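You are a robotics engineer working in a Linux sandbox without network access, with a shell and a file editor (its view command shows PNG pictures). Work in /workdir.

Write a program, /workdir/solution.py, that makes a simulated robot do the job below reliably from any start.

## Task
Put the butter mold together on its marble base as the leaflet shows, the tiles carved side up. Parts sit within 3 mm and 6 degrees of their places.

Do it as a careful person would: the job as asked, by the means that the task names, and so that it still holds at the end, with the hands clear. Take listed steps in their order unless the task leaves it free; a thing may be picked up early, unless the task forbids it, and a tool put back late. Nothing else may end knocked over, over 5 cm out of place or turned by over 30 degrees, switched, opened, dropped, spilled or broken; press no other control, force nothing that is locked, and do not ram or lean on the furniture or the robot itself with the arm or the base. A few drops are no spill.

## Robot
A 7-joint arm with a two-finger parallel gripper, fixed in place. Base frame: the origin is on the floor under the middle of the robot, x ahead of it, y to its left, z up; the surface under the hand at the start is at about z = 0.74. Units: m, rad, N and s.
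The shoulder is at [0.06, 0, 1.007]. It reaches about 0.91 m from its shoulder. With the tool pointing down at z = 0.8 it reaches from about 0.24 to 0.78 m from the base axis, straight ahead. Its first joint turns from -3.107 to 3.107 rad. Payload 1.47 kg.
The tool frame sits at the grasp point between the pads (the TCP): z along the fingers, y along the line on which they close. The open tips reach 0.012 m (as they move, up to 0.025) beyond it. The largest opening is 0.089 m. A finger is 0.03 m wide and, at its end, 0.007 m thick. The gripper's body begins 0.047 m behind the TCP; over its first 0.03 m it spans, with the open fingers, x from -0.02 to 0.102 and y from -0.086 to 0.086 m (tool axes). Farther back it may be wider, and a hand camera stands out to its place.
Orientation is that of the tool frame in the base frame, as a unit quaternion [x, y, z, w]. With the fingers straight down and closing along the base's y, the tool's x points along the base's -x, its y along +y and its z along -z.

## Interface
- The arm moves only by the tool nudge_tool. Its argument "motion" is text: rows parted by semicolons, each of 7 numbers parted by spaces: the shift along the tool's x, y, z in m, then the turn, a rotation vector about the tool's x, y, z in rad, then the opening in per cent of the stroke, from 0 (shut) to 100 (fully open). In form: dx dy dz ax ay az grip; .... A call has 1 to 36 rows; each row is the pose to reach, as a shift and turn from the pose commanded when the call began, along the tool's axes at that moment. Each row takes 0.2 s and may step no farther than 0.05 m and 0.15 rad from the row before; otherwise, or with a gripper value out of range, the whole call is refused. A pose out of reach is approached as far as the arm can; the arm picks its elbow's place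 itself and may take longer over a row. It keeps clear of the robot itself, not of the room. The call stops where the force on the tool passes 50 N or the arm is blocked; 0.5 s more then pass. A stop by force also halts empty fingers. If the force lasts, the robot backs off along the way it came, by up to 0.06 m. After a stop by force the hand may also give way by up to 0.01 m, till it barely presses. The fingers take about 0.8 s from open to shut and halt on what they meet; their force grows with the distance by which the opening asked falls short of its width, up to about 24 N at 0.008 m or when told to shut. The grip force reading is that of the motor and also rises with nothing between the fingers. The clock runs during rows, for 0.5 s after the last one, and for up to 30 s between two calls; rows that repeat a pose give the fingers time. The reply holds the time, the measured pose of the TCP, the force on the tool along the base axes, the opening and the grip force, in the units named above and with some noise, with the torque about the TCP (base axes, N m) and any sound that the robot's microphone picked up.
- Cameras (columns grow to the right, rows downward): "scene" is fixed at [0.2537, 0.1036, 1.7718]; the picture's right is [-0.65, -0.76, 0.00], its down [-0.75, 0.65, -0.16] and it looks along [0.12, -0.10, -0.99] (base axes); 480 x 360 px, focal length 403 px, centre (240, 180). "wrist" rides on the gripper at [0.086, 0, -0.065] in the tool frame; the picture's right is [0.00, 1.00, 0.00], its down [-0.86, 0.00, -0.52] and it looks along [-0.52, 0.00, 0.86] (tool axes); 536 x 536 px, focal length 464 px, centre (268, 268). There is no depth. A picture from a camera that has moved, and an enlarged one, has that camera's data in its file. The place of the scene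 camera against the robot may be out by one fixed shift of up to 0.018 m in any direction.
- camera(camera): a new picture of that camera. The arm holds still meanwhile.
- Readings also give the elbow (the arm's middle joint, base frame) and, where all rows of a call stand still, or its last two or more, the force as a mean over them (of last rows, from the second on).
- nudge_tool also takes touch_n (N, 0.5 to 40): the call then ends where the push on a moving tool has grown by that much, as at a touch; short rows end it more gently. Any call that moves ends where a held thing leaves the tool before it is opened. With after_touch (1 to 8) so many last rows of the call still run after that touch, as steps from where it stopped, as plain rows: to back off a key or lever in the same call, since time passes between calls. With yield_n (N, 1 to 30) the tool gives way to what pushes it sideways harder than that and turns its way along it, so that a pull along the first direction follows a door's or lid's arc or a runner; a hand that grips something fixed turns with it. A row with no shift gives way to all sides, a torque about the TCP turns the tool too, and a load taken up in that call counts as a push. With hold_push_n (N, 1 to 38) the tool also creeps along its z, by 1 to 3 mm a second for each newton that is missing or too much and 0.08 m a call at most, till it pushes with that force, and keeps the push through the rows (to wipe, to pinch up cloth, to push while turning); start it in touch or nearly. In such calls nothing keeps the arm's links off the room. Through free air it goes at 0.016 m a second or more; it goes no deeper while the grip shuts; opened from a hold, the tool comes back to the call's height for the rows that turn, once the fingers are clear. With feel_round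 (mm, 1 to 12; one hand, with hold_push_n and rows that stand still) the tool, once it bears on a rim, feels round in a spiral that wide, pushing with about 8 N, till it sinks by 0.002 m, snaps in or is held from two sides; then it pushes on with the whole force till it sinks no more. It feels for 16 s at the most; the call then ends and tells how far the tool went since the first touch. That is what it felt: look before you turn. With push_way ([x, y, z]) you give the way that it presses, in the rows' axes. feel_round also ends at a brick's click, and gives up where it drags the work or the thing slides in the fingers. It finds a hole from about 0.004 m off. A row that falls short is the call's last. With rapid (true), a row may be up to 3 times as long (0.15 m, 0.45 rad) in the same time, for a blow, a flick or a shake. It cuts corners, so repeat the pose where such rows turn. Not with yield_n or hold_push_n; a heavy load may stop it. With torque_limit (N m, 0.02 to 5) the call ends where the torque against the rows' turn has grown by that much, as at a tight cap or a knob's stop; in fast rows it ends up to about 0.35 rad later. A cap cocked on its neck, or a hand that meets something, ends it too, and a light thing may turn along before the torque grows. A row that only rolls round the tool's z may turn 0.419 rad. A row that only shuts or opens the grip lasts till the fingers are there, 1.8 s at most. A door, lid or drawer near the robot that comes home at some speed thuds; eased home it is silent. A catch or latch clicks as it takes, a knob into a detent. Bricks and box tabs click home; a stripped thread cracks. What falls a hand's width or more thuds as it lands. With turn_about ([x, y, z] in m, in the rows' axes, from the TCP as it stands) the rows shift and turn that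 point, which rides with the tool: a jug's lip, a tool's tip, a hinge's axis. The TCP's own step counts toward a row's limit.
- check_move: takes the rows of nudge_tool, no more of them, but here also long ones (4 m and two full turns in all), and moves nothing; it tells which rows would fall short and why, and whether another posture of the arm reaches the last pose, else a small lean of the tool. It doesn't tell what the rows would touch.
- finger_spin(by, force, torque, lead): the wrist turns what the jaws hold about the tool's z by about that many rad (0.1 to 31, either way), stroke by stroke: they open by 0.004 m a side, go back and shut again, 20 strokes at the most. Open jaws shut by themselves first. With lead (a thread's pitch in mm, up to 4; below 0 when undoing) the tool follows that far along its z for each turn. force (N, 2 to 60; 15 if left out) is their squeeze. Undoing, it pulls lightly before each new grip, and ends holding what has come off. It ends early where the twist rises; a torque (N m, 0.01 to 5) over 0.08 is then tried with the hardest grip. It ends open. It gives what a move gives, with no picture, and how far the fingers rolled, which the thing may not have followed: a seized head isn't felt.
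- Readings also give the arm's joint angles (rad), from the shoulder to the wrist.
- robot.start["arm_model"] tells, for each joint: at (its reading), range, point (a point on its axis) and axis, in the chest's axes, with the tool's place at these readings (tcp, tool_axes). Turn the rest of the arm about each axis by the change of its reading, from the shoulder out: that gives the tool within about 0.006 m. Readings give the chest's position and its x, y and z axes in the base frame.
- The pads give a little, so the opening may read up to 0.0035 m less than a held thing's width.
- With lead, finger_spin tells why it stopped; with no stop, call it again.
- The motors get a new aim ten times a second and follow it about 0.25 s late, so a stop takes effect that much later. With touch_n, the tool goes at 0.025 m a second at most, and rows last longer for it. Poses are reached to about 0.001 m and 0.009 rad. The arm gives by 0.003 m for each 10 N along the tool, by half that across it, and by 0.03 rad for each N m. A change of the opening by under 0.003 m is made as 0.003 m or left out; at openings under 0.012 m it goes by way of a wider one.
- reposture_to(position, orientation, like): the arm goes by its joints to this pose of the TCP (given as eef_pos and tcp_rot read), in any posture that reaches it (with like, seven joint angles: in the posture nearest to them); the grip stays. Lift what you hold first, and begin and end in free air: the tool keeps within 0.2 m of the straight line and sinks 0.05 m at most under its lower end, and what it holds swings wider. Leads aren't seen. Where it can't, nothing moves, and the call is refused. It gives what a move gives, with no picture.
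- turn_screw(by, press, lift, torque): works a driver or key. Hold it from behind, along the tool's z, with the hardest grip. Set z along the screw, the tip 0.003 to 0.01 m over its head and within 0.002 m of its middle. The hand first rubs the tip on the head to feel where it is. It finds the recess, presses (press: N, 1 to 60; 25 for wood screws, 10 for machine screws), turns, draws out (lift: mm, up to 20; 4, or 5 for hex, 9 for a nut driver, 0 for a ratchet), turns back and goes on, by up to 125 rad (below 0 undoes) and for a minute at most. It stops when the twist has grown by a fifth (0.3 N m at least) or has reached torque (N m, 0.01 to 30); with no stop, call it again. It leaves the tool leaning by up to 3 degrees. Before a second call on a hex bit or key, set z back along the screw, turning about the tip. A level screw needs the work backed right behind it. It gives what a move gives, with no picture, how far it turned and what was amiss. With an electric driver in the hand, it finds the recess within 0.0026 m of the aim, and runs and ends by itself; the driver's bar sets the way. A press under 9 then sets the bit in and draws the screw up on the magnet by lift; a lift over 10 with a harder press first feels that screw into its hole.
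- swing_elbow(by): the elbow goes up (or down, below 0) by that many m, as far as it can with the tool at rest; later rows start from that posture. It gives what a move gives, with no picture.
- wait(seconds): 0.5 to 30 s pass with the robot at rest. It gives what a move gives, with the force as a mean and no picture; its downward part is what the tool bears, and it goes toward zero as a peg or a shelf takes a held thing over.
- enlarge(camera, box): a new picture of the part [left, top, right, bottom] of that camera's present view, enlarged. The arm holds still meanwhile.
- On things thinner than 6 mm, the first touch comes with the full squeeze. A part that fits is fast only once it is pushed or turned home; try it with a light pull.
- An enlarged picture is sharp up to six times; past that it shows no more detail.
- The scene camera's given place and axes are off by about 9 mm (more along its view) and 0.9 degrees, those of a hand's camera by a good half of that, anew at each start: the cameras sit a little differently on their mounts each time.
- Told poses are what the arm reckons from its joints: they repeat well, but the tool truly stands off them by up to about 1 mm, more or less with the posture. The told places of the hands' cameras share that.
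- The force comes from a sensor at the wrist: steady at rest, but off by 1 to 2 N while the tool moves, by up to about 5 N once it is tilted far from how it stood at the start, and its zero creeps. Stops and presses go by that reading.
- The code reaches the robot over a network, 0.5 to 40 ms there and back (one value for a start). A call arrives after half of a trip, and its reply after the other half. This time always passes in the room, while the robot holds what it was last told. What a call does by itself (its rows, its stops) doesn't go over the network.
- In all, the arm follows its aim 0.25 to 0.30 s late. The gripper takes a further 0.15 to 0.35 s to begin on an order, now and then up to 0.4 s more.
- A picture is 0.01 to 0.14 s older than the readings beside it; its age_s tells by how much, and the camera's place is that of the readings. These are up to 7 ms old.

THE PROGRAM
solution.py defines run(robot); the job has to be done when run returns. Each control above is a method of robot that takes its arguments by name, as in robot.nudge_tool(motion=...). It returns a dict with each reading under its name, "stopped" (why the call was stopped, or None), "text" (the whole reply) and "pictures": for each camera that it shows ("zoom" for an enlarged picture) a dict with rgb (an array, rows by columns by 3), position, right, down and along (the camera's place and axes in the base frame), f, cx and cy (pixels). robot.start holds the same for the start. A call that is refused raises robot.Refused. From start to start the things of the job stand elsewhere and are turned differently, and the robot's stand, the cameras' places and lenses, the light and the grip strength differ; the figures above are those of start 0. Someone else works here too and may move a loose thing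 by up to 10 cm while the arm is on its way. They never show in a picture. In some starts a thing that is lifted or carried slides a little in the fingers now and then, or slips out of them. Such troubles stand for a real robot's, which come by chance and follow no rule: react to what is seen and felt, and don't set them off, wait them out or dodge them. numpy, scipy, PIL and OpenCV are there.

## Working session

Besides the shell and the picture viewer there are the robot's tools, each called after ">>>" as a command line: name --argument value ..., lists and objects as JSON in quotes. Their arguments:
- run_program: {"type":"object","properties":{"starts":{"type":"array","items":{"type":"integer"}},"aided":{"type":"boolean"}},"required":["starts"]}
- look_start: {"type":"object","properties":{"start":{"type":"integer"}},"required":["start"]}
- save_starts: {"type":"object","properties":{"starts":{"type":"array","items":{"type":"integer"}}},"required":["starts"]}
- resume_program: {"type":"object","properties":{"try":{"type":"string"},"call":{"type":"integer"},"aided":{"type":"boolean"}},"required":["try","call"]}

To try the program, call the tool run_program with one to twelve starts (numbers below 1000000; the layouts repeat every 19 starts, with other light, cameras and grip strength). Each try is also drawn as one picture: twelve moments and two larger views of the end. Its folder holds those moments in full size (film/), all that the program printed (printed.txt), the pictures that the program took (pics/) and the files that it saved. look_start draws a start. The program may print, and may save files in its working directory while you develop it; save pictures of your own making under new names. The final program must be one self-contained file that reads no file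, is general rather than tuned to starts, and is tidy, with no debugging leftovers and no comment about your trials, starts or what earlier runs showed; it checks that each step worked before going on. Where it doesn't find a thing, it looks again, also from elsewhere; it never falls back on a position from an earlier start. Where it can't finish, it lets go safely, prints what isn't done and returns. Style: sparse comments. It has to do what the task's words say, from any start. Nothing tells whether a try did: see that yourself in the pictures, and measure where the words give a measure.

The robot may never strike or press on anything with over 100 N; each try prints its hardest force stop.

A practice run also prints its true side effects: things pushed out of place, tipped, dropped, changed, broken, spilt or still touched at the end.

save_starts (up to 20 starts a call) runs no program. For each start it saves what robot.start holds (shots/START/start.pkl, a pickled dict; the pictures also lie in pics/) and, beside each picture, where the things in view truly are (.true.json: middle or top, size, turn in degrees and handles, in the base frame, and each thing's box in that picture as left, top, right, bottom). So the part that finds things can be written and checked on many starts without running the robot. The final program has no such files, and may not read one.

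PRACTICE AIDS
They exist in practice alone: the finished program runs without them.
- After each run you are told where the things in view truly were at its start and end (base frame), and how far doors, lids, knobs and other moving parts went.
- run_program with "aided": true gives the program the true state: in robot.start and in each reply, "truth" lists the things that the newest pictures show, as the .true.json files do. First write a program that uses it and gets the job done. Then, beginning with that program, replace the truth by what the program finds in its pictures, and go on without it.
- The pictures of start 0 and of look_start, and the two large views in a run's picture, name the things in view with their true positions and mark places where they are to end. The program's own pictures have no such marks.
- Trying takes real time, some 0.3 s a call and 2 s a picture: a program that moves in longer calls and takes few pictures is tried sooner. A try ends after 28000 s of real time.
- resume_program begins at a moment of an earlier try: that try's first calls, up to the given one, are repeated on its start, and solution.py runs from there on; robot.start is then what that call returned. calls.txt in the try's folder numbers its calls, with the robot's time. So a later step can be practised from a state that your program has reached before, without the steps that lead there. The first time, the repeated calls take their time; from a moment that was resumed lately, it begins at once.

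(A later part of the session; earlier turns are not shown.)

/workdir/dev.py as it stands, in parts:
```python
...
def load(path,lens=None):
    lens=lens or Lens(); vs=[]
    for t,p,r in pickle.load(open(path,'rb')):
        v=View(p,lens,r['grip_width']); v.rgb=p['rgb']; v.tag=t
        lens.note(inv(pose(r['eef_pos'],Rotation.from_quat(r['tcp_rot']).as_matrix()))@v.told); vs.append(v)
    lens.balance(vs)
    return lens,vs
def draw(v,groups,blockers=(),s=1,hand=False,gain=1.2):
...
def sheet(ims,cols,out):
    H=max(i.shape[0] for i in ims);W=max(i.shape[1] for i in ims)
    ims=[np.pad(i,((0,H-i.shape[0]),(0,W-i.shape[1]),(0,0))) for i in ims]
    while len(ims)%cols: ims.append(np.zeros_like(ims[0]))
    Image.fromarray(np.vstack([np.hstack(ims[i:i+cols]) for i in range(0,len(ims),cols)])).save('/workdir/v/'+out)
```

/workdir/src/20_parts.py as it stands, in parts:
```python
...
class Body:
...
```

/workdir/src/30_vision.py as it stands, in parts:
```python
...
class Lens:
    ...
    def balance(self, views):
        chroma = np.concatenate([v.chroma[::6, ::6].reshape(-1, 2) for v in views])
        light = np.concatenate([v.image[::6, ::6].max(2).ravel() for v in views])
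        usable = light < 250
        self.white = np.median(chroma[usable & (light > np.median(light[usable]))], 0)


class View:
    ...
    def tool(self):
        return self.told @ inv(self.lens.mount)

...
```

```bash
cd /workdir; cat src/35_find.py src/40_arm.py
```

```text
# ---------------------------------------------------------------- finding things

CELL = 2 * MM


class Chart:
    """What the pictures show on one level, as seen from straight above."""

    def __init__(self, views, z, middle, half, hiding=()):
        self.z, self.corner, n = z, np.asarray(middle)[:2] - half, int(2 * half / CELL)
        self.edges, self.count = np.zeros((n, n), np.complex64), np.zeros((n, n), np.float32)
        self.wood, self.light = np.ones((n, n), np.float32), np.zeros((n, n), np.float32)
        for view in views:
            K = np.array([[view.f, 0, view.middle[0]], [0, view.f, view.middle[1]], [0, 0, 1]])
            H = K @ inv(view.T)[:3] @ [[CELL, 0, self.corner[0]], [0, CELL, self.corner[1]], [0, 0, z], [0, 0, 1]]
            blur = max(0.35 * CELL * view.f / max(view.T[2, 3] - z, 0.08) - 0.4, 0.1)
            layers = (cv2.GaussianBlur(view.image, (0, 0), blur), view.wood, view.mask(hiding))
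            image, wood, seen = (cv2.warpPerspective(m, H, (n, n), flags=cv2.INTER_LINEAR | cv2.WARP_INVERSE_MAP)
                                 for m in layers)
            ahead = H[2, 0] * np.arange(n) + H[2, 1] * np.arange(n)[:, None] + H[2, 2] > 0.03
            seen = (cv2.erode(seen, np.ones((5, 5), np.uint8)) > 0) & ahead
            self.edges += edge_field(image) * seen
            self.light += image.mean(2) * seen
            self.wood = np.where(seen, np.minimum(self.wood, wood), self.wood)
            self.count += seen
        self.edges /= np.maximum(self.count, 1)
        self.light /= np.maximum(self.count, 1)
        self.wood *= self.count > 0

    def rectangles(self, size, where, wanted, wooden=True):
        """The best places (x, y, yaw) for a rectangle whose middle lies in the mask."""
        cells = np.argwhere(where)[:, ::-1]
        if not len(cells):
            return []
        hx, hy = np.array(size) / CELL / 2
        u, v = (np.linspace(-0.85, 0.85, int(np.clip(h / 1.5, 2, 10))) * h for h in (hx, hy))
        rings = [np.array([(a, b) for a in p for b in q]) for p, q in (
            (u, (-hy, hy)), ((-hx, hx), v), (u, (-0.4 * hy, 0.4 * hy)), (u, (-hy - 2.5, hy + 2.5)), ((-hx - 2.5, hx + 2.5), v))]
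        share = min(hx, hy) / (hx + hy) * 0.6 + 0.2
        n, best, yaws = len(self.wood), np.full(len(cells), -9.0), np.zeros(len(cells))
        edges, wood = self.edges.ravel(), self.wood.ravel()
        for yaw in np.linspace(0, np.pi, int(np.clip(3 * max(hx, hy), 36, 120)), endpoint=False):
            spots = [np.clip((cells @ (1, n))[:, None] + np.round(r @ rot(Z * yaw)[:2, :2].T).astype(int) @ (1, n), 0, n * n - 1)
                     for r in rings]
            along, across = ((edges[s].mean(1) * np.exp(-2j * yaw)).real for s in spots[:2])
            score = share * across - (1 - share) * along if hx >= hy else (1 - share) * across - share * along
            if wooden:
                inside, beside, beyond = (wood[s].mean(1) for s in spots[2:])
                score += inside - 0.25 * (beside + beyond)
            yaws, best = np.where(score > best, yaw, yaws), np.maximum(score, best)
        found = []
        while len(found) < wanted and best.max() > (0.75 if wooden else 0.12):
            i = best.argmax()
            found.append((*(self.corner + cells[i] * CELL), yaws[i]))
            best[np.linalg.norm(cells - cells[i], axis=1) < max(0.6 * max(hx, hy), 6)] = -9
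        return found


def seen_in(body, views, blockers=(), most=5):
    """The pictures that show most of a body."""
    corners = apply(body.T, box_corners(np.array([[body.shape.lo, body.shape.hi]]))[0])
    worth = np.array([v.shows(corners).mean() ** 2 / np.linalg.norm(v.T[:3, 3] - body.centre) ** 0.5
                      * (v.shows(corners).mean() > 0.3) for v in views])
    return [views[i] for i in np.argsort(-worth)[:most] if worth[i] > 0]


def woodiness(body, views, blockers=()):
    """How much of the body's picture is wood, and how much of its near surroundings."""
    inner, outer = [np.zeros(0)], [np.zeros(0)]
    for view in views:
        points, uv, normal = view.outline([body], blockers)
        eye = apply(inv(body.T), view.T[:3, 3])
        step = (np.linalg.norm(points - view.T[:3, 3], axis=1, keepdims=True) / view.f
                * (normal @ view.T[:3, :2].T))
        for sign in (-1, 1):
            covered = body.shape.hides(eye, eye + 2 * (apply(inv(body.T), points + 3 * sign * step) - eye))
            wood = sample(view.wood, uv + 3 * sign * normal)
            inner.append(wood[covered])
            outer.append(wood[~covered])
    return [w.mean() if len(w) else 0.5 for w in map(np.concatenate, (inner, outer))]


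def settle(body, views, blockers=(), slack=0.004, loose=False):
    """Fits a body that rests on something to the pictures; returns the fitted body and how well it fits."""
    arm = max(body.shape.hi[0], 0.03)
    tilt, height = (0.1, 0.006) if loose else (0.006, 0.001)
    fit = Fit([body], views, pose(body.centre), [0.01, 0.01, height, tilt, tilt, 0.15], blockers,
              [slack, slack, 0, 0, 0, min(slack / arm, 0.25)] if slack else None)
    body = moved([body], fit.D)[0]
    inner, outer = woodiness(body, views, blockers)
    return body, (fit.support - 1.5 * max(0.85 - inner, 0) - 0.2 * outer) * min(fit.count / 60, 1)


def find_base(views, table):
    best, top = (0.0, None), table + SLAB_TOP * MM
    for view in views:
        axis = view.T[:3, 2]
        chart = Chart([view], top, view.T[:3, 3] + axis * (top - view.T[2, 3]) / axis[2], 0.36)
        around = cv2.morphologyEx(cv2.medianBlur(chart.light, 5), cv2.MORPH_CLOSE, np.ones((35, 35), np.uint8))
        sunken = (chart.light < 0.92 * around) & (chart.light > 0.3 * around) & (chart.wood < 0.5)
        where = cv2.erode(sunken.astype(np.uint8), np.ones((11, 11), np.uint8))
        for x, y, yaw in chart.rectangles((0.136, 0.042), where, 3, wooden=False):
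            base = Body("base", upright(x, y, table, yaw))
            fit = Fit([base], [view], shifted(base.T, Z * SLAB_TOP * MM), [0.02, 0.02, 0.01, 0.015, 0.015, 0.1],
                      reach=[0.008, 0.008, 0, 0, 0, 0.06])
            T = fit.D @ base.T
            if fit.support * min(fit.count / 450, 1) > best[0]:
                best = fit.support * min(fit.count / 450, 1), Body("base", upright(T[0, 3], T[1, 3], table, heading(T)))
    return best[1] if best[0] > 0.55 else None


def find_holder(views, table, middle, known):
    chart = Chart(views, table + 0.016, middle, 0.6, known)
    where = cv2.erode((cv2.blur(chart.wood, (25, 25)) > 0.55).astype(np.uint8), np.ones((3, 3), np.uint8))
    options = []
    for x, y, yaw in chart.rectangles((0.24, 0.08), where & (chart.count >= 2), 4):
        holder = Body("holder", upright(x, y, table, yaw))
        fit = Fit([holder], seen_in(holder, views), pose(holder.centre), [0.01, 0.01, 0.001, 0.005, 0.005, 0.1], known,
                  [0.008, 0.008, 0, 0, 0, 0.06])
        options.append((moved([holder], fit.D)[0], fit.support))
    return max(options, key=lambda r: r[1], default=(None, 0))


def overlap(a, b):
    """Whether two bodies would reach into one another."""
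    for p, q in ((a, b), (b, a)):
        u = np.linspace(0.1, 0.9, 9)[:, None, None]
        points = (p.shape.boxes[:, 0] * u + p.shape.boxes[:, 1] * (1 - u)).reshape(-1, 3)
        points = apply(inv(q.T) @ p.T, points)[:, None]
        if ((points > q.shape.boxes[:, 0] + MM) & (points < q.shape.boxes[:, 1] - MM)).all(2).any():
            return True
    return False


def find(kind, number, views, level, middle, half, known, up="+z", loose=False):
    """Candidates for parts of a kind that lie on a level, best first, each with how well it fits."""
    rest, size, height = lying(kind, up)
    solid = [b for b in known if b.kind not in ("holder", "base")]
    chart = Chart(views, level + height - 0.5 * MM, middle, half, solid)
    core = max(int(0.5 * size.min() / CELL), 1)
    where = cv2.erode((chart.wood > 0.5).astype(np.uint8), np.ones((core, core), np.uint8))
    where &= cv2.dilate((np.abs(chart.edges) > 0.35).astype(np.uint8), np.ones((int(size.min() / CELL) + 5,) * 2, np.uint8))
    found = []
    for x, y, yaw in chart.rectangles(size, where & (chart.count >= min(2, len(views))), number + 4):
        turns = (0, np.pi) if kind == "side" or up != "+z" else (0,)
        options = [Body(kind, upright(x, y, level, yaw + turn) @ rest) for turn in turns]
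        chosen = seen_in(options[0], views)
        if chosen:
            found.append(max((settle(b, chosen, known, loose=loose) for b in options), key=lambda r: r[1]))
    return sorted((r for r in found if not any(overlap(r[0], b) for b in known if b in solid or kind == "tile")), key=lambda r: -r[1])


class Floor:
    """The bare table around the base; what lies beyond it may be a leaflet, a wall or anything else."""

    def __init__(self, views, table, base, bodies):
        chart = Chart(views, table, base.centre, 0.7, bodies)
        self.corner, disc = chart.corner, lambda r: cv2.getStructuringElement(cv2.MORPH_ELLIPSE, (2 * r + 1,) * 2)
        edges = np.hypot(*(cv2.GaussianBlur(m.copy(), (0, 0), 1.2) for m in (chart.edges.real, chart.edges.imag)))
        covered = np.zeros(edges.shape, np.uint8)
        for body in bodies:
            for corners in body.corners:
                cv2.fillConvexPoly(covered, cv2.convexHull(self.cells(corners)), 1)
        rough = (edges > 0.17) | (chart.wood > 0.5) | ((chart.count == 0) & (cv2.dilate(covered, disc(12)) == 0))
        plain = (~rough | (cv2.dilate(covered, disc(6)) > 0)).astype(np.uint8)
        labels = cv2.connectedComponents(cv2.morphologyEx(plain, cv2.MORPH_OPEN, disc(6)))[1]
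        bare = np.isin(labels, labels[covered > 0]) & (labels > 0)
        _, labels, stats, _ = cv2.connectedComponentsWithStats((~bare).astype(np.uint8))
        bare |= (stats[labels, cv2.CC_STAT_AREA] < 100) | ~np.isin(labels, labels[cv2.dilate(covered, disc(22)) == 0])
        outside, inside = (cv2.distanceTransform(m.astype(np.uint8), cv2.DIST_L2, 5) for m in (~bare, bare))
        self.distance = (outside - inside) * CELL

    def cells(self, points):
        return np.round((points[..., :2] - self.corner) / CELL).astype(np.int32)

    def beyond(self, points):
        """How far the points lie outside the bare table; negative inside."""
        cells = np.clip(self.cells(points), 0, len(self.distance) - 1)
        return self.distance[cells[..., 1], cells[..., 0]]

# ---------------------------------------------------------------- arm

STROKE = 0.0889
SHOULDER = np.array([0.06, 0.0])


def hand(p, yaw, lean=0.0):
    """Tool pose with the fingers down, x along yaw, the tips swung towards x by lean."""
    c, s = np.cos(yaw), np.sin(yaw)
    return pose(p, np.array([[c, s, 0], [s, -c, 0], [0, 0, -1.0]]) @ rot(Y * lean))


def hand_yaw(T):
    return np.arctan2(T[..., 1, 0] + T[..., 0, 1], T[..., 0, 0] - T[..., 1, 1])


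def hand_lean(T):
    return np.arctan2(T[..., 2, 0], -T[..., 2, 2])


def bearing(p):
    return np.arctan2(p[..., 1] - SHOULDER[1], p[..., 0] - SHOULDER[0])


def radius_of(p):
    return np.linalg.norm(p[..., :2] - SHOULDER, axis=-1)


def polar(angle, radius, z):
    return np.array([SHOULDER[0] + radius * np.cos(angle), SHOULDER[1] + radius * np.sin(angle), z])


class Arm:
    """Keeps track of the commanded pose and turns poses in the base frame into rows."""

    def __init__(self, robot):
        self.robot, self.reading, self.opening = robot, robot.start, STROKE
        self.aim = self.measured()
        model = robot.start["arm_model"]
        chest = np.array(robot.start["chest position"])
        self.q0, self.limits = np.array(model["at"]), np.array(model["range"])
        self.pivots, self.axes = np.array(model["point"]) + chest, unit(np.array(model["axis"]))
        self.tool0 = pose(model["tcp"] + chest, nearest_rotation(np.array(model["tool_axes"]).T))

    def measured(self):
        return pose(self.reading["eef_pos"], Rotation.from_quat(self.reading["tcp_rot"]).as_matrix())

    @property
    def width(self):
        return self.reading["grip_width"]

    @property
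    def force(self):
        return np.array(self.reading["force"])

    def forward(self, q):
        T, axes, pivots = np.eye(4), [], []
        for axis, pivot, angle in zip(self.axes, self.pivots, q - self.q0):
            axes.append(T[:3, :3] @ axis)
            pivots.append(apply(T, pivot))
            R = rot(axis * angle)
            T = T @ pose(pivot - R @ pivot, R)
        T = T @ self.tool0
        return T, np.vstack([np.cross(axes, T[:3, 3] - pivots).T, np.array(axes).T]), np.array(pivots)

    def joints(self, T):
        """Elbow-up joint angles for a tool pose, or None where it is out of reach."""
        angle = bearing(T[:3, 3] - 0.15 * T[:3, 2])
        q = np.array([angle, 0.3, 0.0, 1.9, 0.0, 0.9, wrap(angle - hand_yaw(T))])
        free = [0, 1, 3, 4, 5, 6]
        for _ in range(30):
            now, J, _ = self.forward(q)
            error = np.r_[T[:3, 3] - now[:3, 3], rotvec(T[:3, :3] @ now[:3, :3].T)]
            if np.abs(error).max() < 3e-4:
                q[6] = wrap(q[6])
                return q if np.all((q > self.limits[:, 0]) & (q < self.limits[:, 1])) else None
            J = J[:, free]
            step = J.T @ np.linalg.solve(J @ J.T + 2e-5 * np.eye(6), error)
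            q[free] += step * min(1, 0.4 / np.abs(step).max())
        return None

    def send(self, path, **options):
        """Run through the poses; returns why the arm stopped early, or None."""
        percent = np.clip(100 * self.opening / STROKE, 0, 100)
        for i in range(0, len(path), 36):
            part = path[i:i + 36]
            rows = (" ".join("%.6f" % v for v in untwist(inv(self.aim) @ T)) + " %.1f" % percent for T in part)
            self.reading = self.robot.nudge_tool(motion="; ".join(rows), **options)
            self.aim = part[-1]
            if self.reading["stopped"]:
                self.aim = self.measured()
                return self.reading["stopped"]
        return None

    def between(self, A, B, step):
        d = untwist(inv(A) @ B)
        count = int(max(np.linalg.norm(d[:3]) / step, np.linalg.norm(d[3:]) / 0.13)) + 1
        return [A @ twist(d * k / count) for k in range(1, count + 1)]

    def line(self, T, step=0.03, **options):
        return self.send(self.between(self.aim, T, step), **options)

    def sweep(self, A, B, dip=0.0):
        """Poses along an arc about the shoulder, the wrist turning the way that its joint allows."""
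        a0, a1 = bearing(A[:3, 3]), bearing(B[:3, 3])
        y0, y1 = hand_yaw(A), hand_yaw(B)
        q = self.joints(B)
        roll = wrap(a1 - y1) if q is None else q[6]
        turn = a1 - a0 - roll + self.reading["joint angles"][6]
        turn += wrap(y1 - y0 - turn)
        t0, t1 = (rotvec(hand(0, y)[:3, :3].T @ T[:3, :3]) for y, T in ((y0, A), (y1, B)))
        r0, r1 = radius_of(A[:3, 3]), radius_of(B[:3, 3])
        length = np.linalg.norm([(a1 - a0) * max(r0, r1), abs(r1 - r0) + np.pi * dip, B[2, 3] - A[2, 3]])
        count = int(max(length / 0.04, (abs(turn) + np.linalg.norm(t1 - t0)) * (1.5 if dip else 1) / 0.14)) + 1
        path = []
        for u in np.arange(1, count + 1) / count:
            r, v = r0 + (r1 - r0) * u, u * u * (3 - 2 * u) if dip else u
            p = polar(a0 + (a1 - a0) * u, max(r - dip * np.sin(np.pi * u), min(r, 0.32)), A[2, 3] + (B[2, 3] - A[2, 3]) * u)
            path.append(hand(p, y0 + turn * v) @ twist(np.r_[0, 0, 0, t0 + (t1 - t0) * v]))
        return path

    def grip(self, opening):
        self.opening = opening
        self.send([self.aim])
```

```bash
cd /workdir; cat src/45_plan.py src/50_job.py; cat hooks.py dev.py
```

```text
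# ---------------------------------------------------------------- planning grasps

PICK_SPARES, RELEASE_SPARE = (0.016, 0.009), 0.008


def pinches(kind):
    """The boxes of a part that the pads can take between them, each with the axis on which they close."""
    shape = SHAPES[kind]
    if kind == "clamp":
        return [(shape.boxes[0], axis) for axis in (0, 1)]
    if kind == "presser":
        return [(shape.boxes[3], 1), (shape.boxes[1], 1), (np.array([[-67, -8, 0], [67, 8, 58]]) * MM, 2)]
    return [(np.array([shape.lo, shape.hi]), axis) for axis in range(3) if shape.hi[axis] - shape.lo[axis] < 0.07]


def transformed(poses, points):
    return points @ poses[:, :3, :3].transpose(0, 2, 1) + poses[:, None, :3, 3]


@lru_cache(None)
def hand_points(width, spare):
    """Points on the front and the flanks of the space that the hand takes up as it opens by spare."""
    shut, wide = hand_shape(width).boxes, hand_shape(width + spare).boxes
    points = []
    for i, (lo, hi) in enumerate(zip(np.minimum(shut[:, 0], wide[:, 0]), np.maximum(shut[:, 1], wide[:, 1]))):
        step = 0.005 if i < 4 else 0.009 if i < 6 else 0.014
        grid = np.stack(np.meshgrid(*[np.linspace(a, b, int((b - a) / step) + 2) for a, b in zip(lo, hi)]), -1).reshape(-1, 3)
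        points.append(grid[(grid[:, 2] == hi[2]) | (grid[:, 0] == lo[0]) | (grid[:, 0] == hi[0])])
    return np.concatenate(points).astype(np.float32)


@lru_cache(None)
def grips(kind):
    """For each width: tool poses in the part's frame, their costs, and which of them differ only in depth."""
    shape, sets = SHAPES[kind], []
    for (lo, hi), axis in pinches(kind):
        half, width = (hi - lo) / 2, hi[axis] - lo[axis]
        tip, (b, c) = tip_reach(width), [k for k in range(3) if k != axis]
        aims = [[0.0] + [s * d for d in [h - 0.01] * int(h > 0.014) + [0.035, 0.06] * int(h > 0.08) for s in (-1, 1)]
                for h in half[[b, c]]]
        poses, depths = [], np.arange(-14, 7) * MM
        for u, v, sign, angle in product(*aims, (-1, 1), np.arange(24) * np.pi / 12):
            y, z = np.eye(3)[axis] * sign, np.eye(3)[b] * np.cos(angle) + np.eye(3)[c] * np.sin(angle)
            T = pose((lo + hi) / 2 + np.eye(3)[b] * u + np.eye(3)[c] * v - (tip - 0.0085) * z, np.c_[np.cross(y, z), y, z])
            poses.append(np.repeat(T[None], len(depths), 0))
            poses[-1][:, :3, 3] += depths[:, None] * z
        poses, group = np.concatenate(poses), np.repeat(np.arange(len(poses)), len(depths))
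        pad = transformed(poses, np.array([(x, 0, tip - d) for x in np.linspace(-12.5, 12.5, 6) * MM for d in (np.arange(8) + 0.5) * 0.0021]))
        cover = np.clip((half - np.abs(pad - (lo + hi) / 2))[..., [b, c]].min(2) / 0.002 + 0.5, 0, 1).mean(1)
        most = np.prod(np.minimum(np.sort(2 * half[[b, c]]), (0.017, 0.03))) / 0.017 / 0.03
        keep = cover > 0.35 * most
        poses, group, cover, pad = poses[keep], group[keep], cover[keep], pad[keep]
        near = [(x, y * (width / 2 + 0.005), tip) for x in (-0.015, 0, 0.015) for y in (-1, 1)]
        near += [(x, 0, z) for x, z in ((-0.012, tip - 0.054), (0.012, tip - 0.054), (-0.028, -0.043), (0.028, -0.043),
                                        (0.07, -0.056), (0.092, -0.056), (0.116, -0.056), (-0.056, -0.08))]
        near = transformed(poses, np.array(near))[:, :, None]
        keep = ~((near > shape.boxes[:, 0] - 1.5 * MM) & (near < shape.boxes[:, 1] + 1.5 * MM)).all(3).any((1, 2))
        lever = np.abs(pad.mean(1)[:, 0]) / (0.05 if half[0] > 0.03 or kind == "presser" else 0.025)
        cost = 2 * (1 - np.minimum(cover / most, 1)) ** 2 + lever ** 2 + 0.3 * (1 - most) + 2 * width
        sets.append((round(width, 4), poses[keep], cost[keep], group[keep]))
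    return sets


class Relief:
    """The heights of what stands around a place, widened a little."""

    def __init__(self, bodies, table, middle):
        self.corner, self.height = middle[:2] - 0.3, np.full((600, 600), table, np.float32)
        for corners in sorted((c for b in bodies for c in b.corners), key=lambda c: c[:, 2].max()):
            hull = cv2.convexHull(np.round((corners[:, :2] - self.corner) / MM * 8).astype(np.int32))
            cv2.fillConvexPoly(self.height, hull, float(corners[:, 2].max()), shift=3)
        self.height = cv2.dilate(self.height, cv2.getStructuringElement(cv2.MORPH_ELLIPSE, (5, 5)))

    def clearance(self, points):
        cells = np.clip((points[..., :2] - self.corner) / MM + 0.5, 0, 599).astype(np.int32)
        return points[..., 2] - self.height[cells[..., 1], cells[..., 0]]


class Plan:
    """Take the part at grip (the tool in its frame) and bring it to goal: a seat, or a spot on the table."""

    def __init__(self, cost=np.inf, grip=None, width=0.0, spare=0.0, goal=None, turn=None):
        self.cost, self.grip, self.width, self.spare, self.goal, self.turn = cost, grip, width, spare, goal, turn
        self.seat = None


class Planner:
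    def __init__(self, arm, floor, table):
        self.arm, self.floor, self.table = arm, floor, table

    def overhang(self, points, tcp):
        """How far the points stand out over what is not bare table, more than their height allows."""
        excess = self.floor.beyond(points) - np.minimum(0.42 * (points[..., 2] - self.table), 0.04)
        return np.maximum(excess * (radius_of(points) > radius_of(tcp)[..., None] - 0.04), 0).max(-1)

    def stand(self, tools, width, spare, relief, leaning):
        """What it costs to have the hand at these poses; infinite where it would touch something."""
        cost, lean, tcp = np.full(len(tools), np.inf), hand_lean(tools), tools[:, :3, 3]
        wrist = tcp - 0.27 * tools[:, :3, 2]
        ok = (np.abs(tools[:, 2, 1]) < 0.2) & (lean > -0.6) & (lean < 1.12) & (radius_of(wrist) < 0.76)
        ok &= tcp[:, 2] + tip_reach(width) * tools[:, 2, 2] > self.table
        if ok.any():
            points = transformed(tools[ok].astype(np.float32), hand_points(width, spare))
            room = relief.clearance(points).min(1)
            cost[ok] = np.where(room < 1.1 * MM, np.inf, leaning * (lean[ok] / 0.45) ** 2 + 0.1 * (lean[ok] < -0.1)
                                + 0.15 * np.clip(1 - room / 0.003, 0, 1) + self.overhang(points[:, ::2], tcp[ok]) / 0.006)
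        return cost

    def posture(self, tool):
        """What it costs the arm to reach a pose and to rise from it."""
        q, above = self.arm.joints(tool), self.arm.joints(shifted(tool, 0.04 * Z))
        if q is None or above is None or abs(q[6]) > 2.75 or min(q[3], above[3]) < 0.42:
            return np.inf
        pivots = self.arm.forward(q)[2]
        wrist = pivots[5] + 0.055 * np.array([X, -X, Y, -Y, -Z])
        if wrist[:, 2].min() < self.table + 0.07:
            return np.inf
        return (3 * max(abs(q[6]) - 2.2, 0) ** 2 + 4 * max(0.8 - q[3], 0) ** 2 + 4 * max(q[3] - 2.85, 0)
                + self.overhang(wrist, tool[:3, 3]) / 0.01)

    def carry(self, kind, start, goal, others, seating):
        """The best single grasp that takes a part from start to goal, or to a pose that looks the same."""
        here, there = (Relief(others, self.table, T[:3, 3]) for T in (start, goal))
        options = []
        for width, poses, cost, group in grips(kind):
            picks = np.array([self.stand(start @ poses, width, spare, here, 0.3) + 0.3 * i for i, spare in enumerate(PICK_SPARES)])
            ok = np.isfinite(picks.min(0))
            poses, cost, group, spares = poses[ok], (cost + picks.min(0))[ok], group[ok], picks.argmin(0)[ok]
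            for turn in SYMMETRIES[kind]:
                total = cost + self.stand(goal @ inv(turn) @ poses, width, RELEASE_SPARE, there, 1.4 if seating else 0.1)
                order = np.argsort(total)
                for i in order[np.unique(group[order], return_index=True)[1]]:
                    if np.isfinite(total[i]):
                        options.append(Plan(total[i], poses[i], width, PICK_SPARES[spares[i]], goal, turn))
        best = Plan()
        for plan in sorted(options, key=lambda p: p.cost)[:250]:
            if plan.cost >= best.cost:
                break
            plan.cost += self.posture(start @ plan.grip)
            if plan.cost < best.cost:
                plan.cost += self.posture(goal @ inv(plan.turn) @ plan.grip)
            best = min(best, plan, key=lambda p: p.cost)
        return best

    def spots(self, kind, up, near, others):
        """Free places on the table for a part that lies one way, the roomiest for each heading."""
        rest = lying(kind, up)[0]
        lo, hi = (f(apply(rest, box_corners(SHAPES[kind].boxes)), axis=(0, 1)) for f in (np.min, np.max))
        outline = np.array(list(product(*[np.linspace(a, b, int((b - a) / 0.012) + 2) for a, b in zip(lo[:2], hi[:2])], [0])))
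        taken = (self.floor.distance > 0).astype(np.uint8)
        for corners in (c for b in others for c in b.corners):
            cv2.fillConvexPoly(taken, cv2.convexHull(self.floor.cells(corners)), 1)
        room = cv2.distanceTransform(1 - taken, cv2.DIST_L2, 5) * CELL
        places = np.c_[np.argwhere(room[::5, ::5] > 0.025)[:, ::-1] * 5 * CELL + self.floor.corner]
        places = np.c_[places, np.full(len(places), self.table)]
        for yaw in np.arange(12) * np.pi / 6 if len(places) else ():
            cells = np.clip(self.floor.cells(places[:, None] + outline @ rot(Z * yaw).T), 0, len(room) - 1)
            free = room[cells[..., 1], cells[..., 0]].min(1)
            merit = (np.minimum(free, 0.07) - 0.25 * np.maximum(np.abs(radius_of(places) - 0.5) - 0.08, 0)
                     - 0.03 * np.linalg.norm(places - near, axis=1) - (free < 0.02))
            if merit.max() > -0.5:
                yield upright(*places[merit.argmax()], yaw) @ rest

    def turns_needed(self, kind):
        """For each way of lying, how many quarter turns in the hand bring the part upright."""
        axes = {up: R[2] for up, R in UP.items()}
        count = {up: 0 for up, a in axes.items() if any((S[:3, :3] @ a)[2] > 0.9 for S in SYMMETRIES[kind])}
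        for level in range(3):
            for (up, a), (to, b) in product(axes.items(), repeat=2):
                if count.get(to) == level and any(abs(np.cross(a, b)[axis]) > 0.9 for _, axis in pinches(kind)):
                    count.setdefault(up, level + 1)
        return count

    def detour(self, part, goals, others):
        """The first leg of a way to one of the goals by way of the table, at the cost of the whole way."""
        needed = self.turns_needed(part.kind)
        now = max(UP, key=lambda up: UP[up][2] @ part.T[2, :3])
        best = Plan()
        for up in UP:
            if needed.get(up) != max(needed[now] - 1, 0) or UP[up][2] @ UP[now][2] < (-0.5 if needed[now] else 0.5):
                continue
            for spot in self.spots(part.kind, up, goals[0][:3, 3], others):
                plan = self.carry(part.kind, part.T, spot, others, False)
                plan.cost += 1.5
                if plan.cost < best.cost and not needed[up]:
                    plan.cost += min(min(self.carry(part.kind, spot, goal, others, True).cost for goal in goals), 30)
                best = min(best, plan, key=lambda p: p.cost)
        return best


# ---------------------------------------------------------------- the job

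TABLE = 0.74
HOVER = 0.004
NAMES = {"tile": "carved tile", "side": "grooved side", "end": "end board", "divider": "thin divider",
         "clamp": "pinned clamp", "presser": "triple presser"}


def note(*words):
    pass


class Stuck(Exception):
    pass


class Job:
    def __init__(self, robot):
        self.robot, self.arm, self.lens = robot, Arm(robot), Lens()
        self.table, self.base, self.holder, self.parts, self.planner = TABLE, None, None, [], None
        self.held, self.hold = None, None

    # ---- what is where

    def bodies(self, *but):
        return [b for b in [self.base, self.holder] + self.parts if b and b is not self.held and b not in but]

    def mold(self):
        return [self.base] + [p for p in self.parts if p.seat is not None]

    def seat_pose(self, kind, index):
        x, y, z, turn = STEPS[kind][0][index]
        return self.base.T @ upright(x * MM, y * MM, (z + SLAB_TOP) * MM, turn)

    def open_seats(self, kind):
        return [i for i in range(len(STEPS[kind][0])) if not any(p.kind == kind and p.seat == i for p in self.parts)]

    def look(self):
        view = View(self.robot.camera(camera="wrist")["pictures"]["wrist"], self.lens, self.arm.width)
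        self.lens.note(inv(self.arm.measured()) @ view.told)
        return view

    def facing(self, target, yaw, lean, distance):
        """The tool pose from which the camera looks at a point."""
        camera = hand((0, 0, 0), yaw, lean) @ self.lens.mount
        return hand(target - distance * camera[:3, 2] - camera[:3, 3], yaw, lean)

    def tour(self, poses):
        views = []
        for T in poses:
            if self.arm.joints(T) is not None:
                self.travel(T)
                views.append(self.look())
        return views

    def survey(self):
        scene = self.robot.start["pictures"]["scene"]
        eye, axis = np.array(scene["position"]), np.array(scene["along"])
        middle = bearing(eye + axis * (self.table - eye[2]) / axis[2])
        way = 1 if bearing(self.arm.aim[:3, 3]) < middle else -1
        views = self.tour(hand(polar(a, 0.34, self.table + 0.36), a, 0.85) for a in middle + way * np.radians([-46, -23, 0, 23, 46]))
        self.lens.balance(views)
        views += self.tour(hand(polar(a, 0.3, self.table + 0.32), a, 0.4) for a in middle + way * np.radians([45, 15, -15, -45]))
        self.base = find_base(views[:5], self.table) or find_base(views[5:], self.table)
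        top = self.base.T[:3, 3] + Z * SLAB_TOP * MM
        poses = []
        for turn, lean, distance, ahead in ((2.1, 0.2, 0.3, 0), (1.4, 0.85, 0.46, 0.12), (0.6, 0.2, 0.3, 0), (0, 0.75, 0.46, 0.08),
                                            (-0.6, 0.2, 0.3, 0), (-1.4, 0.85, 0.46, 0.12), (-2.1, 0.2, 0.3, 0)):
            yaw = bearing(top) + way * turn
            poses.append(self.facing(top + ahead * rot(Z * yaw)[:, 0], yaw, lean, distance))
        views += self.tour(poses)
        calibrate(self.lens, self.base, views)
        self.table = self.base.T[2, 3]
        note("lens", untwist(self.lens.error) * 1000, self.base.T[:3, 3] * 1000)
        for kind in ("side", "presser", "end", "divider", "tile", "clamp"):
            if kind == "end":
                self.holder = find_holder(views, self.table, self.base.centre, self.bodies())[0]
            number = len(STEPS[kind][0])
            if kind in ("end", "divider"):
                found = find(kind, 4, views, self.table + 0.005, self.holder.centre, 0.14, self.bodies())
            else:
                found = find(kind, number, views, self.table, self.base.centre, 0.6, self.bodies())
            for body, quality in found:
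                if quality > 0.45 and number and not any(overlap(body, p) for p in self.parts):
                    self.parts.append(body)
                    number -= 1
                    note(kind, body.centre * 1000, round(quality, 2))
        self.planner = Planner(self.arm, Floor(views, self.table, self.base, self.bodies()), self.table)

    def fit_mold(self, views, slack=0.0):
        """Updates the pose of the base and all that is seated on it."""
        mold, held = self.mold(), [Body(self.held.kind, views[-1].tool @ self.hold)] if self.held else []
        fit = Fit(mold, views, shifted(self.base.T, 0.04 * Z), [0.003, 0.003, 0.0007, 0.002, 0.002, 0.02],
                  self.bodies(*mold) + held, [slack, slack, 0, 0, 0, 5 * slack] if slack else None)
        note("  mold", fit.twist * 1000, round(fit.support, 2), fit.count)
        if fit.support < 0.5 or fit.count < 60:
            return False
        T = fit.D @ self.base.T
        top = apply(T, (0, 0, 0.04))
        D = upright(*top - 0.04 * Z, heading(T)) @ inv(self.base.T)
        for body in mold:
            body.T = D @ body.T
        return True

    def fit_hold(self, view):
        """Updates the held part's pose in the hand."""
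        body, pads = Body(self.held.kind, view.tool @ self.hold), view.tool @ pose((0, 0, 0.017))
        fit = Fit([body], [view], pads, [0.0007, 0.0004, 0.0007, 0.004, 0.008, 0.005], reach=[0, 0.001, 0, 0, 0, 0])
        wide = Fit([body], [view], pads, [0.01, 0.0004, 0.01, 0.004, 0.2, 0.005], reach=[0.008, 0.001, 0.008, 0, 0.2, 0])
        note("  hold", fit.twist * 1000, round(fit.support, 2), fit.count, "wide", wide.twist * 1000, round(wide.support, 2))
        if wide.support > fit.support + 0.08:
            fit = wide
        self.hold = inv(view.tool) @ fit.D @ body.T
        return fit.support

    # ---- moving

    def envelope(self, T):
        """Corner points of the hand and of what it holds."""
        points = box_corners(hand_shape(max(self.arm.opening, self.arm.width)).boxes).reshape(-1, 3)
        if self.held:
            points = np.r_[points, Body(self.held.kind, self.hold).corners.reshape(-1, 3)]
        return apply(T, points)

    def lifted(self, T):
        """The pose raised clear of all that stands on the table, and drawn in if it is out of reach."""
        top = max([b.corners[..., 2].max() for b in self.bodies()] + [self.table + 0.058])
        T = shifted(T, Z * max(top + 0.022 - self.envelope(T)[:, 2].min(), 0))
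        for _ in range(12):
            q = self.arm.joints(T)
            if q is not None and q[3] > 0.35 or radius_of(T[:3, 3]) < 0.5:
                break
            T = shifted(T, -0.01 * rot(Z * bearing(T[:3, 3]))[:, 0])
        return T

    def travel(self, T):
        """Rises, swings over and ends at or above the pose."""
        A, B = self.lifted(self.arm.aim), self.lifted(T)
        options = []
        for dip in (0, 0.05, 0.1, 0.18) if self.planner else (0,):
            path = [shifted(P, Z * max(min(self.envelope(A)[:, 2].min(), self.envelope(B)[:, 2].min()) - self.envelope(P)[:, 2].min(), 0))
                    for P in self.arm.sweep(A, B, dip)]
            cost = 0.03 * dip + 0.02 * any(self.arm.joints(P) is None for P in path[1::3])
            if self.planner:
                cost += max(self.planner.overhang(self.envelope(P), P[:3, 3]) for P in path)
            options.append((cost, path))
            if cost < 0.004:
                break
        path = min(options, key=lambda o: o[0])[1]
        rise = self.arm.between(self.arm.aim, A, 0.02) if np.abs(A - self.arm.aim).max() > MM else []
        stop = self.arm.send(rise + path + path[-1:])
        if stop:
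            note("  travel stopped:", stop)
        return stop

    def steer(self, view, want):
        """The pose to command so that the held part comes to want, in steps that the motors can make."""
        turn = rotvec(want[:3, :3] @ (view.tool @ self.hold)[:3, :3].T)
        R = rot(np.where(np.abs(turn) > 0.0055, turn, 0))
        step = want[:3, 3] - R @ view.tool[:3, :3] @ self.hold[:3, 3] - view.tool[:3, 3]
        note("  steer", step * 1000, np.degrees(turn))
        there = np.abs(step[:2]).max() < 0.62 * MM and np.abs(turn).max() < 0.007
        return pose(self.arm.aim[:3, 3] + np.round(step / MM) * MM, R @ self.arm.aim[:3, :3]), there

    # ---- picking

    def choose(self, kind):
        """The part to move next and how."""
        parts, seats = [p for p in self.parts if p.kind == kind and p.seat is None], self.open_seats(kind)
        plans = {(p, s): self.planner.carry(kind, p.T, self.seat_pose(kind, s), self.bodies(p), True) for p in parts for s in seats}
        worth = lambda pair: min(plans[pair].cost, 20) + 0.3 * np.linalg.norm(pair[0].centre - plans[pair].goal[:3, 3]) \
            if plans[pair].goal is not None else 21
        pairs = min((list(zip(parts, order)) for order in permutations(seats)), key=lambda pairs: sum(map(worth, pairs)))
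        for part, seat in sorted(pairs, key=worth):
            plan = self.plan_for(part, seat)
            if np.isfinite(plan.cost):
                return part, seat, plan
        raise Stuck("no way to take a " + NAMES[kind])

    def plan_for(self, part, seat):
        goal, others = self.seat_pose(part.kind, seat), self.bodies(part)
        plan = self.planner.carry(part.kind, part.T, goal, others, True)
        plan.seat = seat
        if plan.cost > 2.6:
            plan = min(plan, self.planner.detour(part, [goal], others), key=lambda p: p.cost)
        return plan

    def take(self, part, plan):
        """Looks at the part again and picks it up; False if it has to be planned anew."""
        arm, grasp = self.arm, part.T @ plan.grip
        arm.opening = plan.width + plan.spare
        back = np.clip(np.tan(hand_lean(grasp)), 0, 0.7) * rot(Z * hand_yaw(grasp))[:, 0]
        self.travel(shifted(grasp, 0.09 * (Z - back)))
        view = self.look()
        seen, quality = settle(part, [view], self.bodies(part), 0.006, loose=part.kind in ("end", "divider", "clamp"))
        change = untwist(inv(part.T) @ seen.T)
        note("  seen", change * 1000, round(quality, 2))
        if quality < 0.5:
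            raise Stuck("lost " + part.kind)
        level = seen.T[2, 3] - part.T[2, 3]
        part.T = seen.T
        if np.linalg.norm(change[:3]) > 0.005 or np.linalg.norm(change[3:]) > 0.15:
            return False
        grasp = part.T @ plan.grip
        target = pose(arm.aim[:3, 3] + np.round((grasp[:3, 3] - view.tool[:3, 3]) / MM) * MM, grasp[:3, :3])
        above = shifted(target, 0.045 * Z)
        stop = arm.send(arm.between(arm.aim, above, 0.01) + arm.between(above, target, 0.005), touch_n=5)
        if stop:
            note("  approach stopped:", stop, arm.force)
            raise Stuck("approach")
        arm.grip(0)
        note("  grip", arm.width * 1000, arm.reading["finger_force"], arm.force, arm.reading["joint angles"])
        if not -0.004 < arm.width - plan.width < 0.002:
            raise Stuck("width")
        off = untwist(inv(grasp) @ arm.measured())
        self.held, self.hold = part, twist([-off[0], 0, -off[2], 0, -off[4], 0]) @ inv(plan.grip) @ plan.turn
        return True

    # ---- placing

    def release(self, width):
        self.arm.grip(width + RELEASE_SPARE)
        self.held.T = self.arm.measured() @ self.hold
        self.held = None

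    def insert(self, plan):
        arm, part = self.arm, self.held
        entry = STEPS[part.kind][1] * MM
        self.travel(shifted(self.seat_pose(part.kind, plan.seat), Z * (entry + 0.04)) @ inv(self.hold))
        view = self.look()
        for attempt in range(5):
            self.fit_hold(view)
            if not self.fit_mold([view], 0.003 if attempt == 0 else 0):
                raise Stuck("mold")
            goal = self.seat_pose(part.kind, plan.seat)
            target, there = self.steer(view, shifted(goal, Z * (entry + HOVER)))
            if attempt and there or attempt == 4:
                break
            arm.send(arm.between(arm.aim, target, 0.01) + [target], touch_n=5)
            view = self.look()
        deep = (goal @ inv(self.hold))[2, 3]
        left = lambda: arm.measured()[2, 3] - deep
        stop = arm.line(shifted(arm.aim, -Z * (left() + 0.002)), 0.002, touch_n=4)
        note("  down", stop, round(left() * 1000, 1), arm.force)
        for _ in range(3):
            if left() < 0.0015:
                break
            before = arm.measured()
            arm.send([arm.aim] * 3, hold_push_n=8, feel_round=3, push_way=list(-arm.aim[2, :3]))
            note("  felt", (arm.measured() - before)[:3, 3] * 1000, round(left() * 1000, 1), arm.force, arm.reading["text"][:400])
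            arm.aim = arm.measured()
            if left() > 0.0015:
                stop = arm.line(shifted(arm.aim, -Z * (left() + 0.002)), 0.002, touch_n=4)
                note("  down", stop, round(left() * 1000, 1), arm.force)
        if left() > 0.002:
            raise Stuck("not in")
        self.release(plan.width)
        part.T = goal
        self.travel(shifted(arm.aim, 0.08 * Z))
        view = self.look()
        self.fit_mold([view])
        seen, quality = settle(Body(part.kind, self.seat_pose(part.kind, plan.seat)), [view], self.bodies(part), 0, loose=True)
        off = untwist(inv(self.seat_pose(part.kind, plan.seat)) @ seen.T)
        note("  seated", off * 1000, round(quality, 2))
        part.seat, part.T = plan.seat, self.seat_pose(part.kind, plan.seat)

    def set_down(self, plan):
        arm, part = self.arm, self.held
        self.travel(plan.goal @ inv(self.hold))
        view = self.look()
        self.fit_hold(view)
        target = plan.goal @ inv(self.hold)
        arm.line(shifted(target, 0.02 * Z), 0.01, touch_n=5)
        stop = arm.line(shifted(target, -0.003 * Z), 0.002, touch_n=3)
        note("  set down", stop, (arm.measured() - target)[:3, 3] * 1000)
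        self.release(plan.width)

    def work(self):
        self.survey()
        for kind in STEPS:
            while self.open_seats(kind):
                part, seat, plan = self.choose(kind)
                note(kind, part.centre * 1000, "seat", plan.seat, "cost %.1f" % plan.cost, "lean %.0f" % np.degrees(hand_lean(part.T @ plan.grip)),
                     "t", self.arm.reading["time"])
                if self.take(part, plan):
                    self.set_down(plan) if plan.seat is None else self.insert(plan)


def run(robot):
    Job(robot).work()


import pickle as _pk, time as _time
np.set_printoptions(precision=2, suppress=True, linewidth=200)
_LOG = []
_NOTES = open("notes.txt", "w")
def note(*words):
    print("[%d]" % (len(_LOG) - 1), *words, file=_NOTES, flush=True)
def _look(self):
    p = self.robot.camera(camera="wrist")["pictures"]["wrist"]
    view = View(p, self.lens, self.arm.width)
    self.lens.note(inv(self.arm.measured()) @ view.told)
    _LOG.append((dict(err=self.lens.error, mount=self.lens.mount, bodies=[(b.kind, b.T.copy(), b.seat) for b in self.bodies()], held=self.held and (self.held.kind, self.hold.copy())), p, {k: v for k, v in self.arm.reading.items() if k not in ("pictures", "text")}))
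    view.n = len(_LOG) - 1
    return view
Job.look = _look
_run = run
def run(robot):
    try:
        _run(robot)
    finally:
        _pk.dump(_LOG, open("log.pkl", "wb"))
import sys,pickle,json,time,glob
for f in sorted(glob.glob('/workdir/src/[1-9]*.py')): exec(compile(open(f).read(),f,'exec'))
from PIL import Image
np.set_printoptions(precision=2,suppress=True,linewidth=200)
NAMES={'marble mold base':'base','carved tile':'tile','grooved side':'side','end board':'end','thin divider':'divider','pinned clamp':'clamp','triple presser':'presser','slotted holder':'holder'}
def truth_bodies(things):
    out=[]
    for t in things:
        k=NAMES.get(t['name'])
        if k: out.append(Body(k,upright(*t['centre'][:2],t['foot_top_z'][0],np.radians(t['yaw']+(90 if k in('end','divider','clamp') else 0)))))
    return out
def truth(s): return truth_bodies(json.load(open(f'/workdir/shots/{s%19}/pics/000_scene.true.json'))['things'])
def load(path,lens=None):
    lens=lens or Lens(); vs=[]
    for t,p,r in pickle.load(open(path,'rb')):
        v=View(p,lens,r['grip_width']); v.rgb=p['rgb']; v.tag=t
        lens.note(inv(pose(r['eef_pos'],Rotation.from_quat(r['tcp_rot']).as_matrix()))@v.told); vs.append(v)
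    lens.balance(vs)
    return lens,vs
def draw(v,groups,blockers=(),s=1,hand=False,gain=1.2):
    im=cv2.resize(np.clip(getattr(v,"rgb",v.image)*float(gain),0,255).astype(np.uint8),None,fx=s,fy=s,interpolation=cv2.INTER_CUBIC)
    for g in groups:
        g=g if isinstance(g,list) else [g]
        P,uv,n=v.outline(g,[b for b in blockers if b not in g])
        if len(P)==0: continue
        off,ok=v.match(uv,n,1.0); ok&=abs(off)<.9
        for p,o in zip(uv,ok): cv2.circle(im,tuple(int(x) for x in (((p+.5)*s-.5)*16).round()),10 if s<2 else 14,(0,255,255) if o else (255,0,255),-1,cv2.LINE_AA,4)
    if hand:
        cs,_=cv2.findContours(cv2.resize(1-v.mask([]),None,fx=s,fy=s),cv2.RETR_LIST,cv2.CHAIN_APPROX_NONE); cv2.drawContours(im,cs,-1,(0,255,0))
    return im
def sheet(ims,cols,out):
    H=max(i.shape[0] for i in ims);W=max(i.shape[1] for i in ims)
    ims=[np.pad(i,((0,H-i.shape[0]),(0,W-i.shape[1]),(0,0))) for i in ims]
    while len(ims)%cols: ims.append(np.zeros_like(ims[0]))
    Image.fromarray(np.vstack([np.hstack(ims[i:i+cols]) for i in range(0,len(ims),cols)])).save('/workdir/v/'+out)
```

View /workdir/start0/pics/000_scene.png

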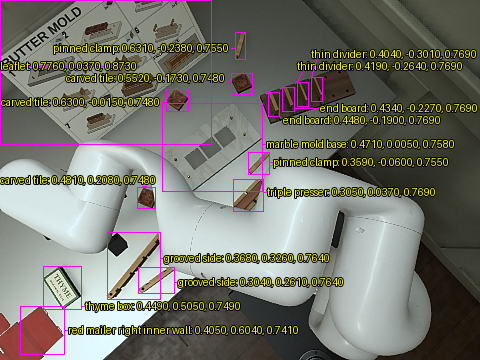

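```bash
cd /workdir; ls runs runs/013_start6 v | head -120; nproc; free -g; python3 - <<'E'
exec(open('dev.py').read())
L=pickle.load(open('runs/013_start6/log.pkl','rb'))
print(len(L))
for i,(t,p,r) in enumerate(L):
    if i>=16: print(i, t['held'] and t['held'][0], np.array(r['eef_pos'])*1000, round(r['grip_width']*1000,1), r['time'])
E
```

```text
runs:
002_start1
003_start2
004_start2
005_start0
006_start0
007_start3
008_start4
009_start4
010_start0
010_start1
010_start10
010_start12
010_start15
010_start17
010_start2
010_start4
010_start7
010_start9
011_start15
012_start0
012_start1
012_start10
012_start12
012_start15
012_start17
012_start18
012_start2
012_start3
012_start4
012_start5
012_start6
013_start6

runs/013_start6:
calls.txt
film
film.png
log.pkl
notes.txt
pics
printed.txt
solution.py

v:
a.png
b.png
c.png
lay.png
m0.png
m12.png
m18.png
m6.png
s0.png
2
               total        used        free      shared  buff/cache   available
Mem:               3           0           3           0           0           3
Swap:              0           0           0
61
16 None [558.  192.  858.9] 56.8 58.0
17 tile [432.1 -58.3 848.4] 40.9 69.2
18 tile [432.6 -58.7 793.7] 40.9 72.5
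19 None [432.9 -58.6 867.5] 48.8 77.1
20 None [625.6  48.2 859.1] 56.8 81.6
21 tile [453.1 -99.9 849.7] 40.9 90.9
22 tile [ 452.  -100.9  795.1] 40.9 94.1
23 tile [ 452.  -101.2  795. ] 40.9 95.4
24 None [ 450.  -104.5  864.4] 48.8 117.6
25 None [537.8 272.3 855.3] 56.8 121.3
26 tile [408.2 -18.6 847.1] 41.3 131.1
27 tile [410.2 -19.9 794.7] 41.3 134.2
28 None [403.9 -15.8 864.9] 48.8 156.4
29 None [407.3 149.3 883.5] 28.7 162.6
30 side [402.  -69.1 871.1] 12.9 171.4
31 side [403.7 -74.5 835.7] 12.9 173.8
32 side [404.5 -73.7 836.2] 12.9 174.9
33 side [403.5 -74.4 835.9] 12.9 176.0
34 None [403.2 -74.2 898.3] 21.1 181.8
35 None [373.3 290.1 879.5] 29.0 188.1
36 side [452.8 -50.4 881.6] 12.9 199.8
37 side [453.7 -50.2 829.6] 12.9 202.8
38 side [452.5 -50.  829.7] 12.9 203.9
39 side [453.9 -50.3 829.4] 12.9 205.1
40 side [452.4 -50.  830.2] 12.9 206.2
41 None [452.7 -50.2 891.6] 21.1 212.6
42 None [ 537.7 -272.1  891.2] 25.1 217.4
43 end [ 460.4 -127.6  906. ] 8.9 226.0
44 end [ 461.4 -126.9  869.5] 8.9 228.4
45 end [ 462.5 -126.6  869.6] 8.9 229.6
46 end [ 461.4 -125.6  869.4] 8.9 230.8
47 None [ 460.9 -126.3  899.3] 16.8 239.8
48 None [ 536.2 -311.3  882.4] 24.8 242.9
49 end [394.8   2.7 897.9] 8.9 252.6
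50 end [396.3   3.4 861.6] 8.9 255.0
51 None [396.4   3.8 892.1] 16.8 264.0
52 None [ 534.1 -352.1  882.1] 20.8 269.4
53 divider [439.4 -82.6 895.5] 5.0 278.9
54 divider [437.5 -83.3 856.5] 5.0 281.4
55 None [435.3 -84.5 886.4] 12.9 316.0
56 None [ 533.7 -391.4  881.2] 20.8 319.9
57 divider [419.  -40.2 894.6] 5.0 329.6
58 divider [416.1 -41.9 858.6] 5.0 332.0
59 divider [416.  -41.8 858.8] 5.0 333.2
60 divider [416.1 -41.9 858.7] 5.0 334.3
```

```bash
cd /workdir; cat >> dev.py <<'E'
def replay(path):
    L=pickle.load(open(path,'rb')); lens,vs=load(path); lens.balance(vs[:5])
    lens.error=L[-1][0]['err']
    for v,(t,p,r) in zip(vs,L): v.reading=r
    return lens,vs
def state(v,nxt=None):
    t=(nxt or v).tag; bs=[]
    for k,T,s in t['bodies']:
        b=Body(k,T); b.seat=s; bs.append(b)
    held=Body(t['held'][0],v.tool@t['held'][1]) if t['held'] else None
    return bs,held
def show(vs,idx,cols=3,out='a.png',s=1,after=False,gain=1.2,plain=False):
    ims=[]
    for i in idx:
        v=vs[i]; bs,held=state(v,vs[i+1] if after and i+1<len(vs) and bool(vs[i+1].tag['held'])==bool(v.tag['held']) else None)
        al=bs+([held] if held else [])
        im=draw(v,[] if plain else al,al,s,gain=gain); cv2.putText(im,str(i),(5,22),0,.7,(255,255,0),2); ims.append(im)
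    sheet(ims,cols,out)
E
python3 - <<'E'
exec(open('dev.py').read())
lens,vs=replay('runs/013_start6/log.pkl')
show(vs,[22,32,42,45,54,59],3,'a.png',plain=True)
E
```

```text
(no output)
```

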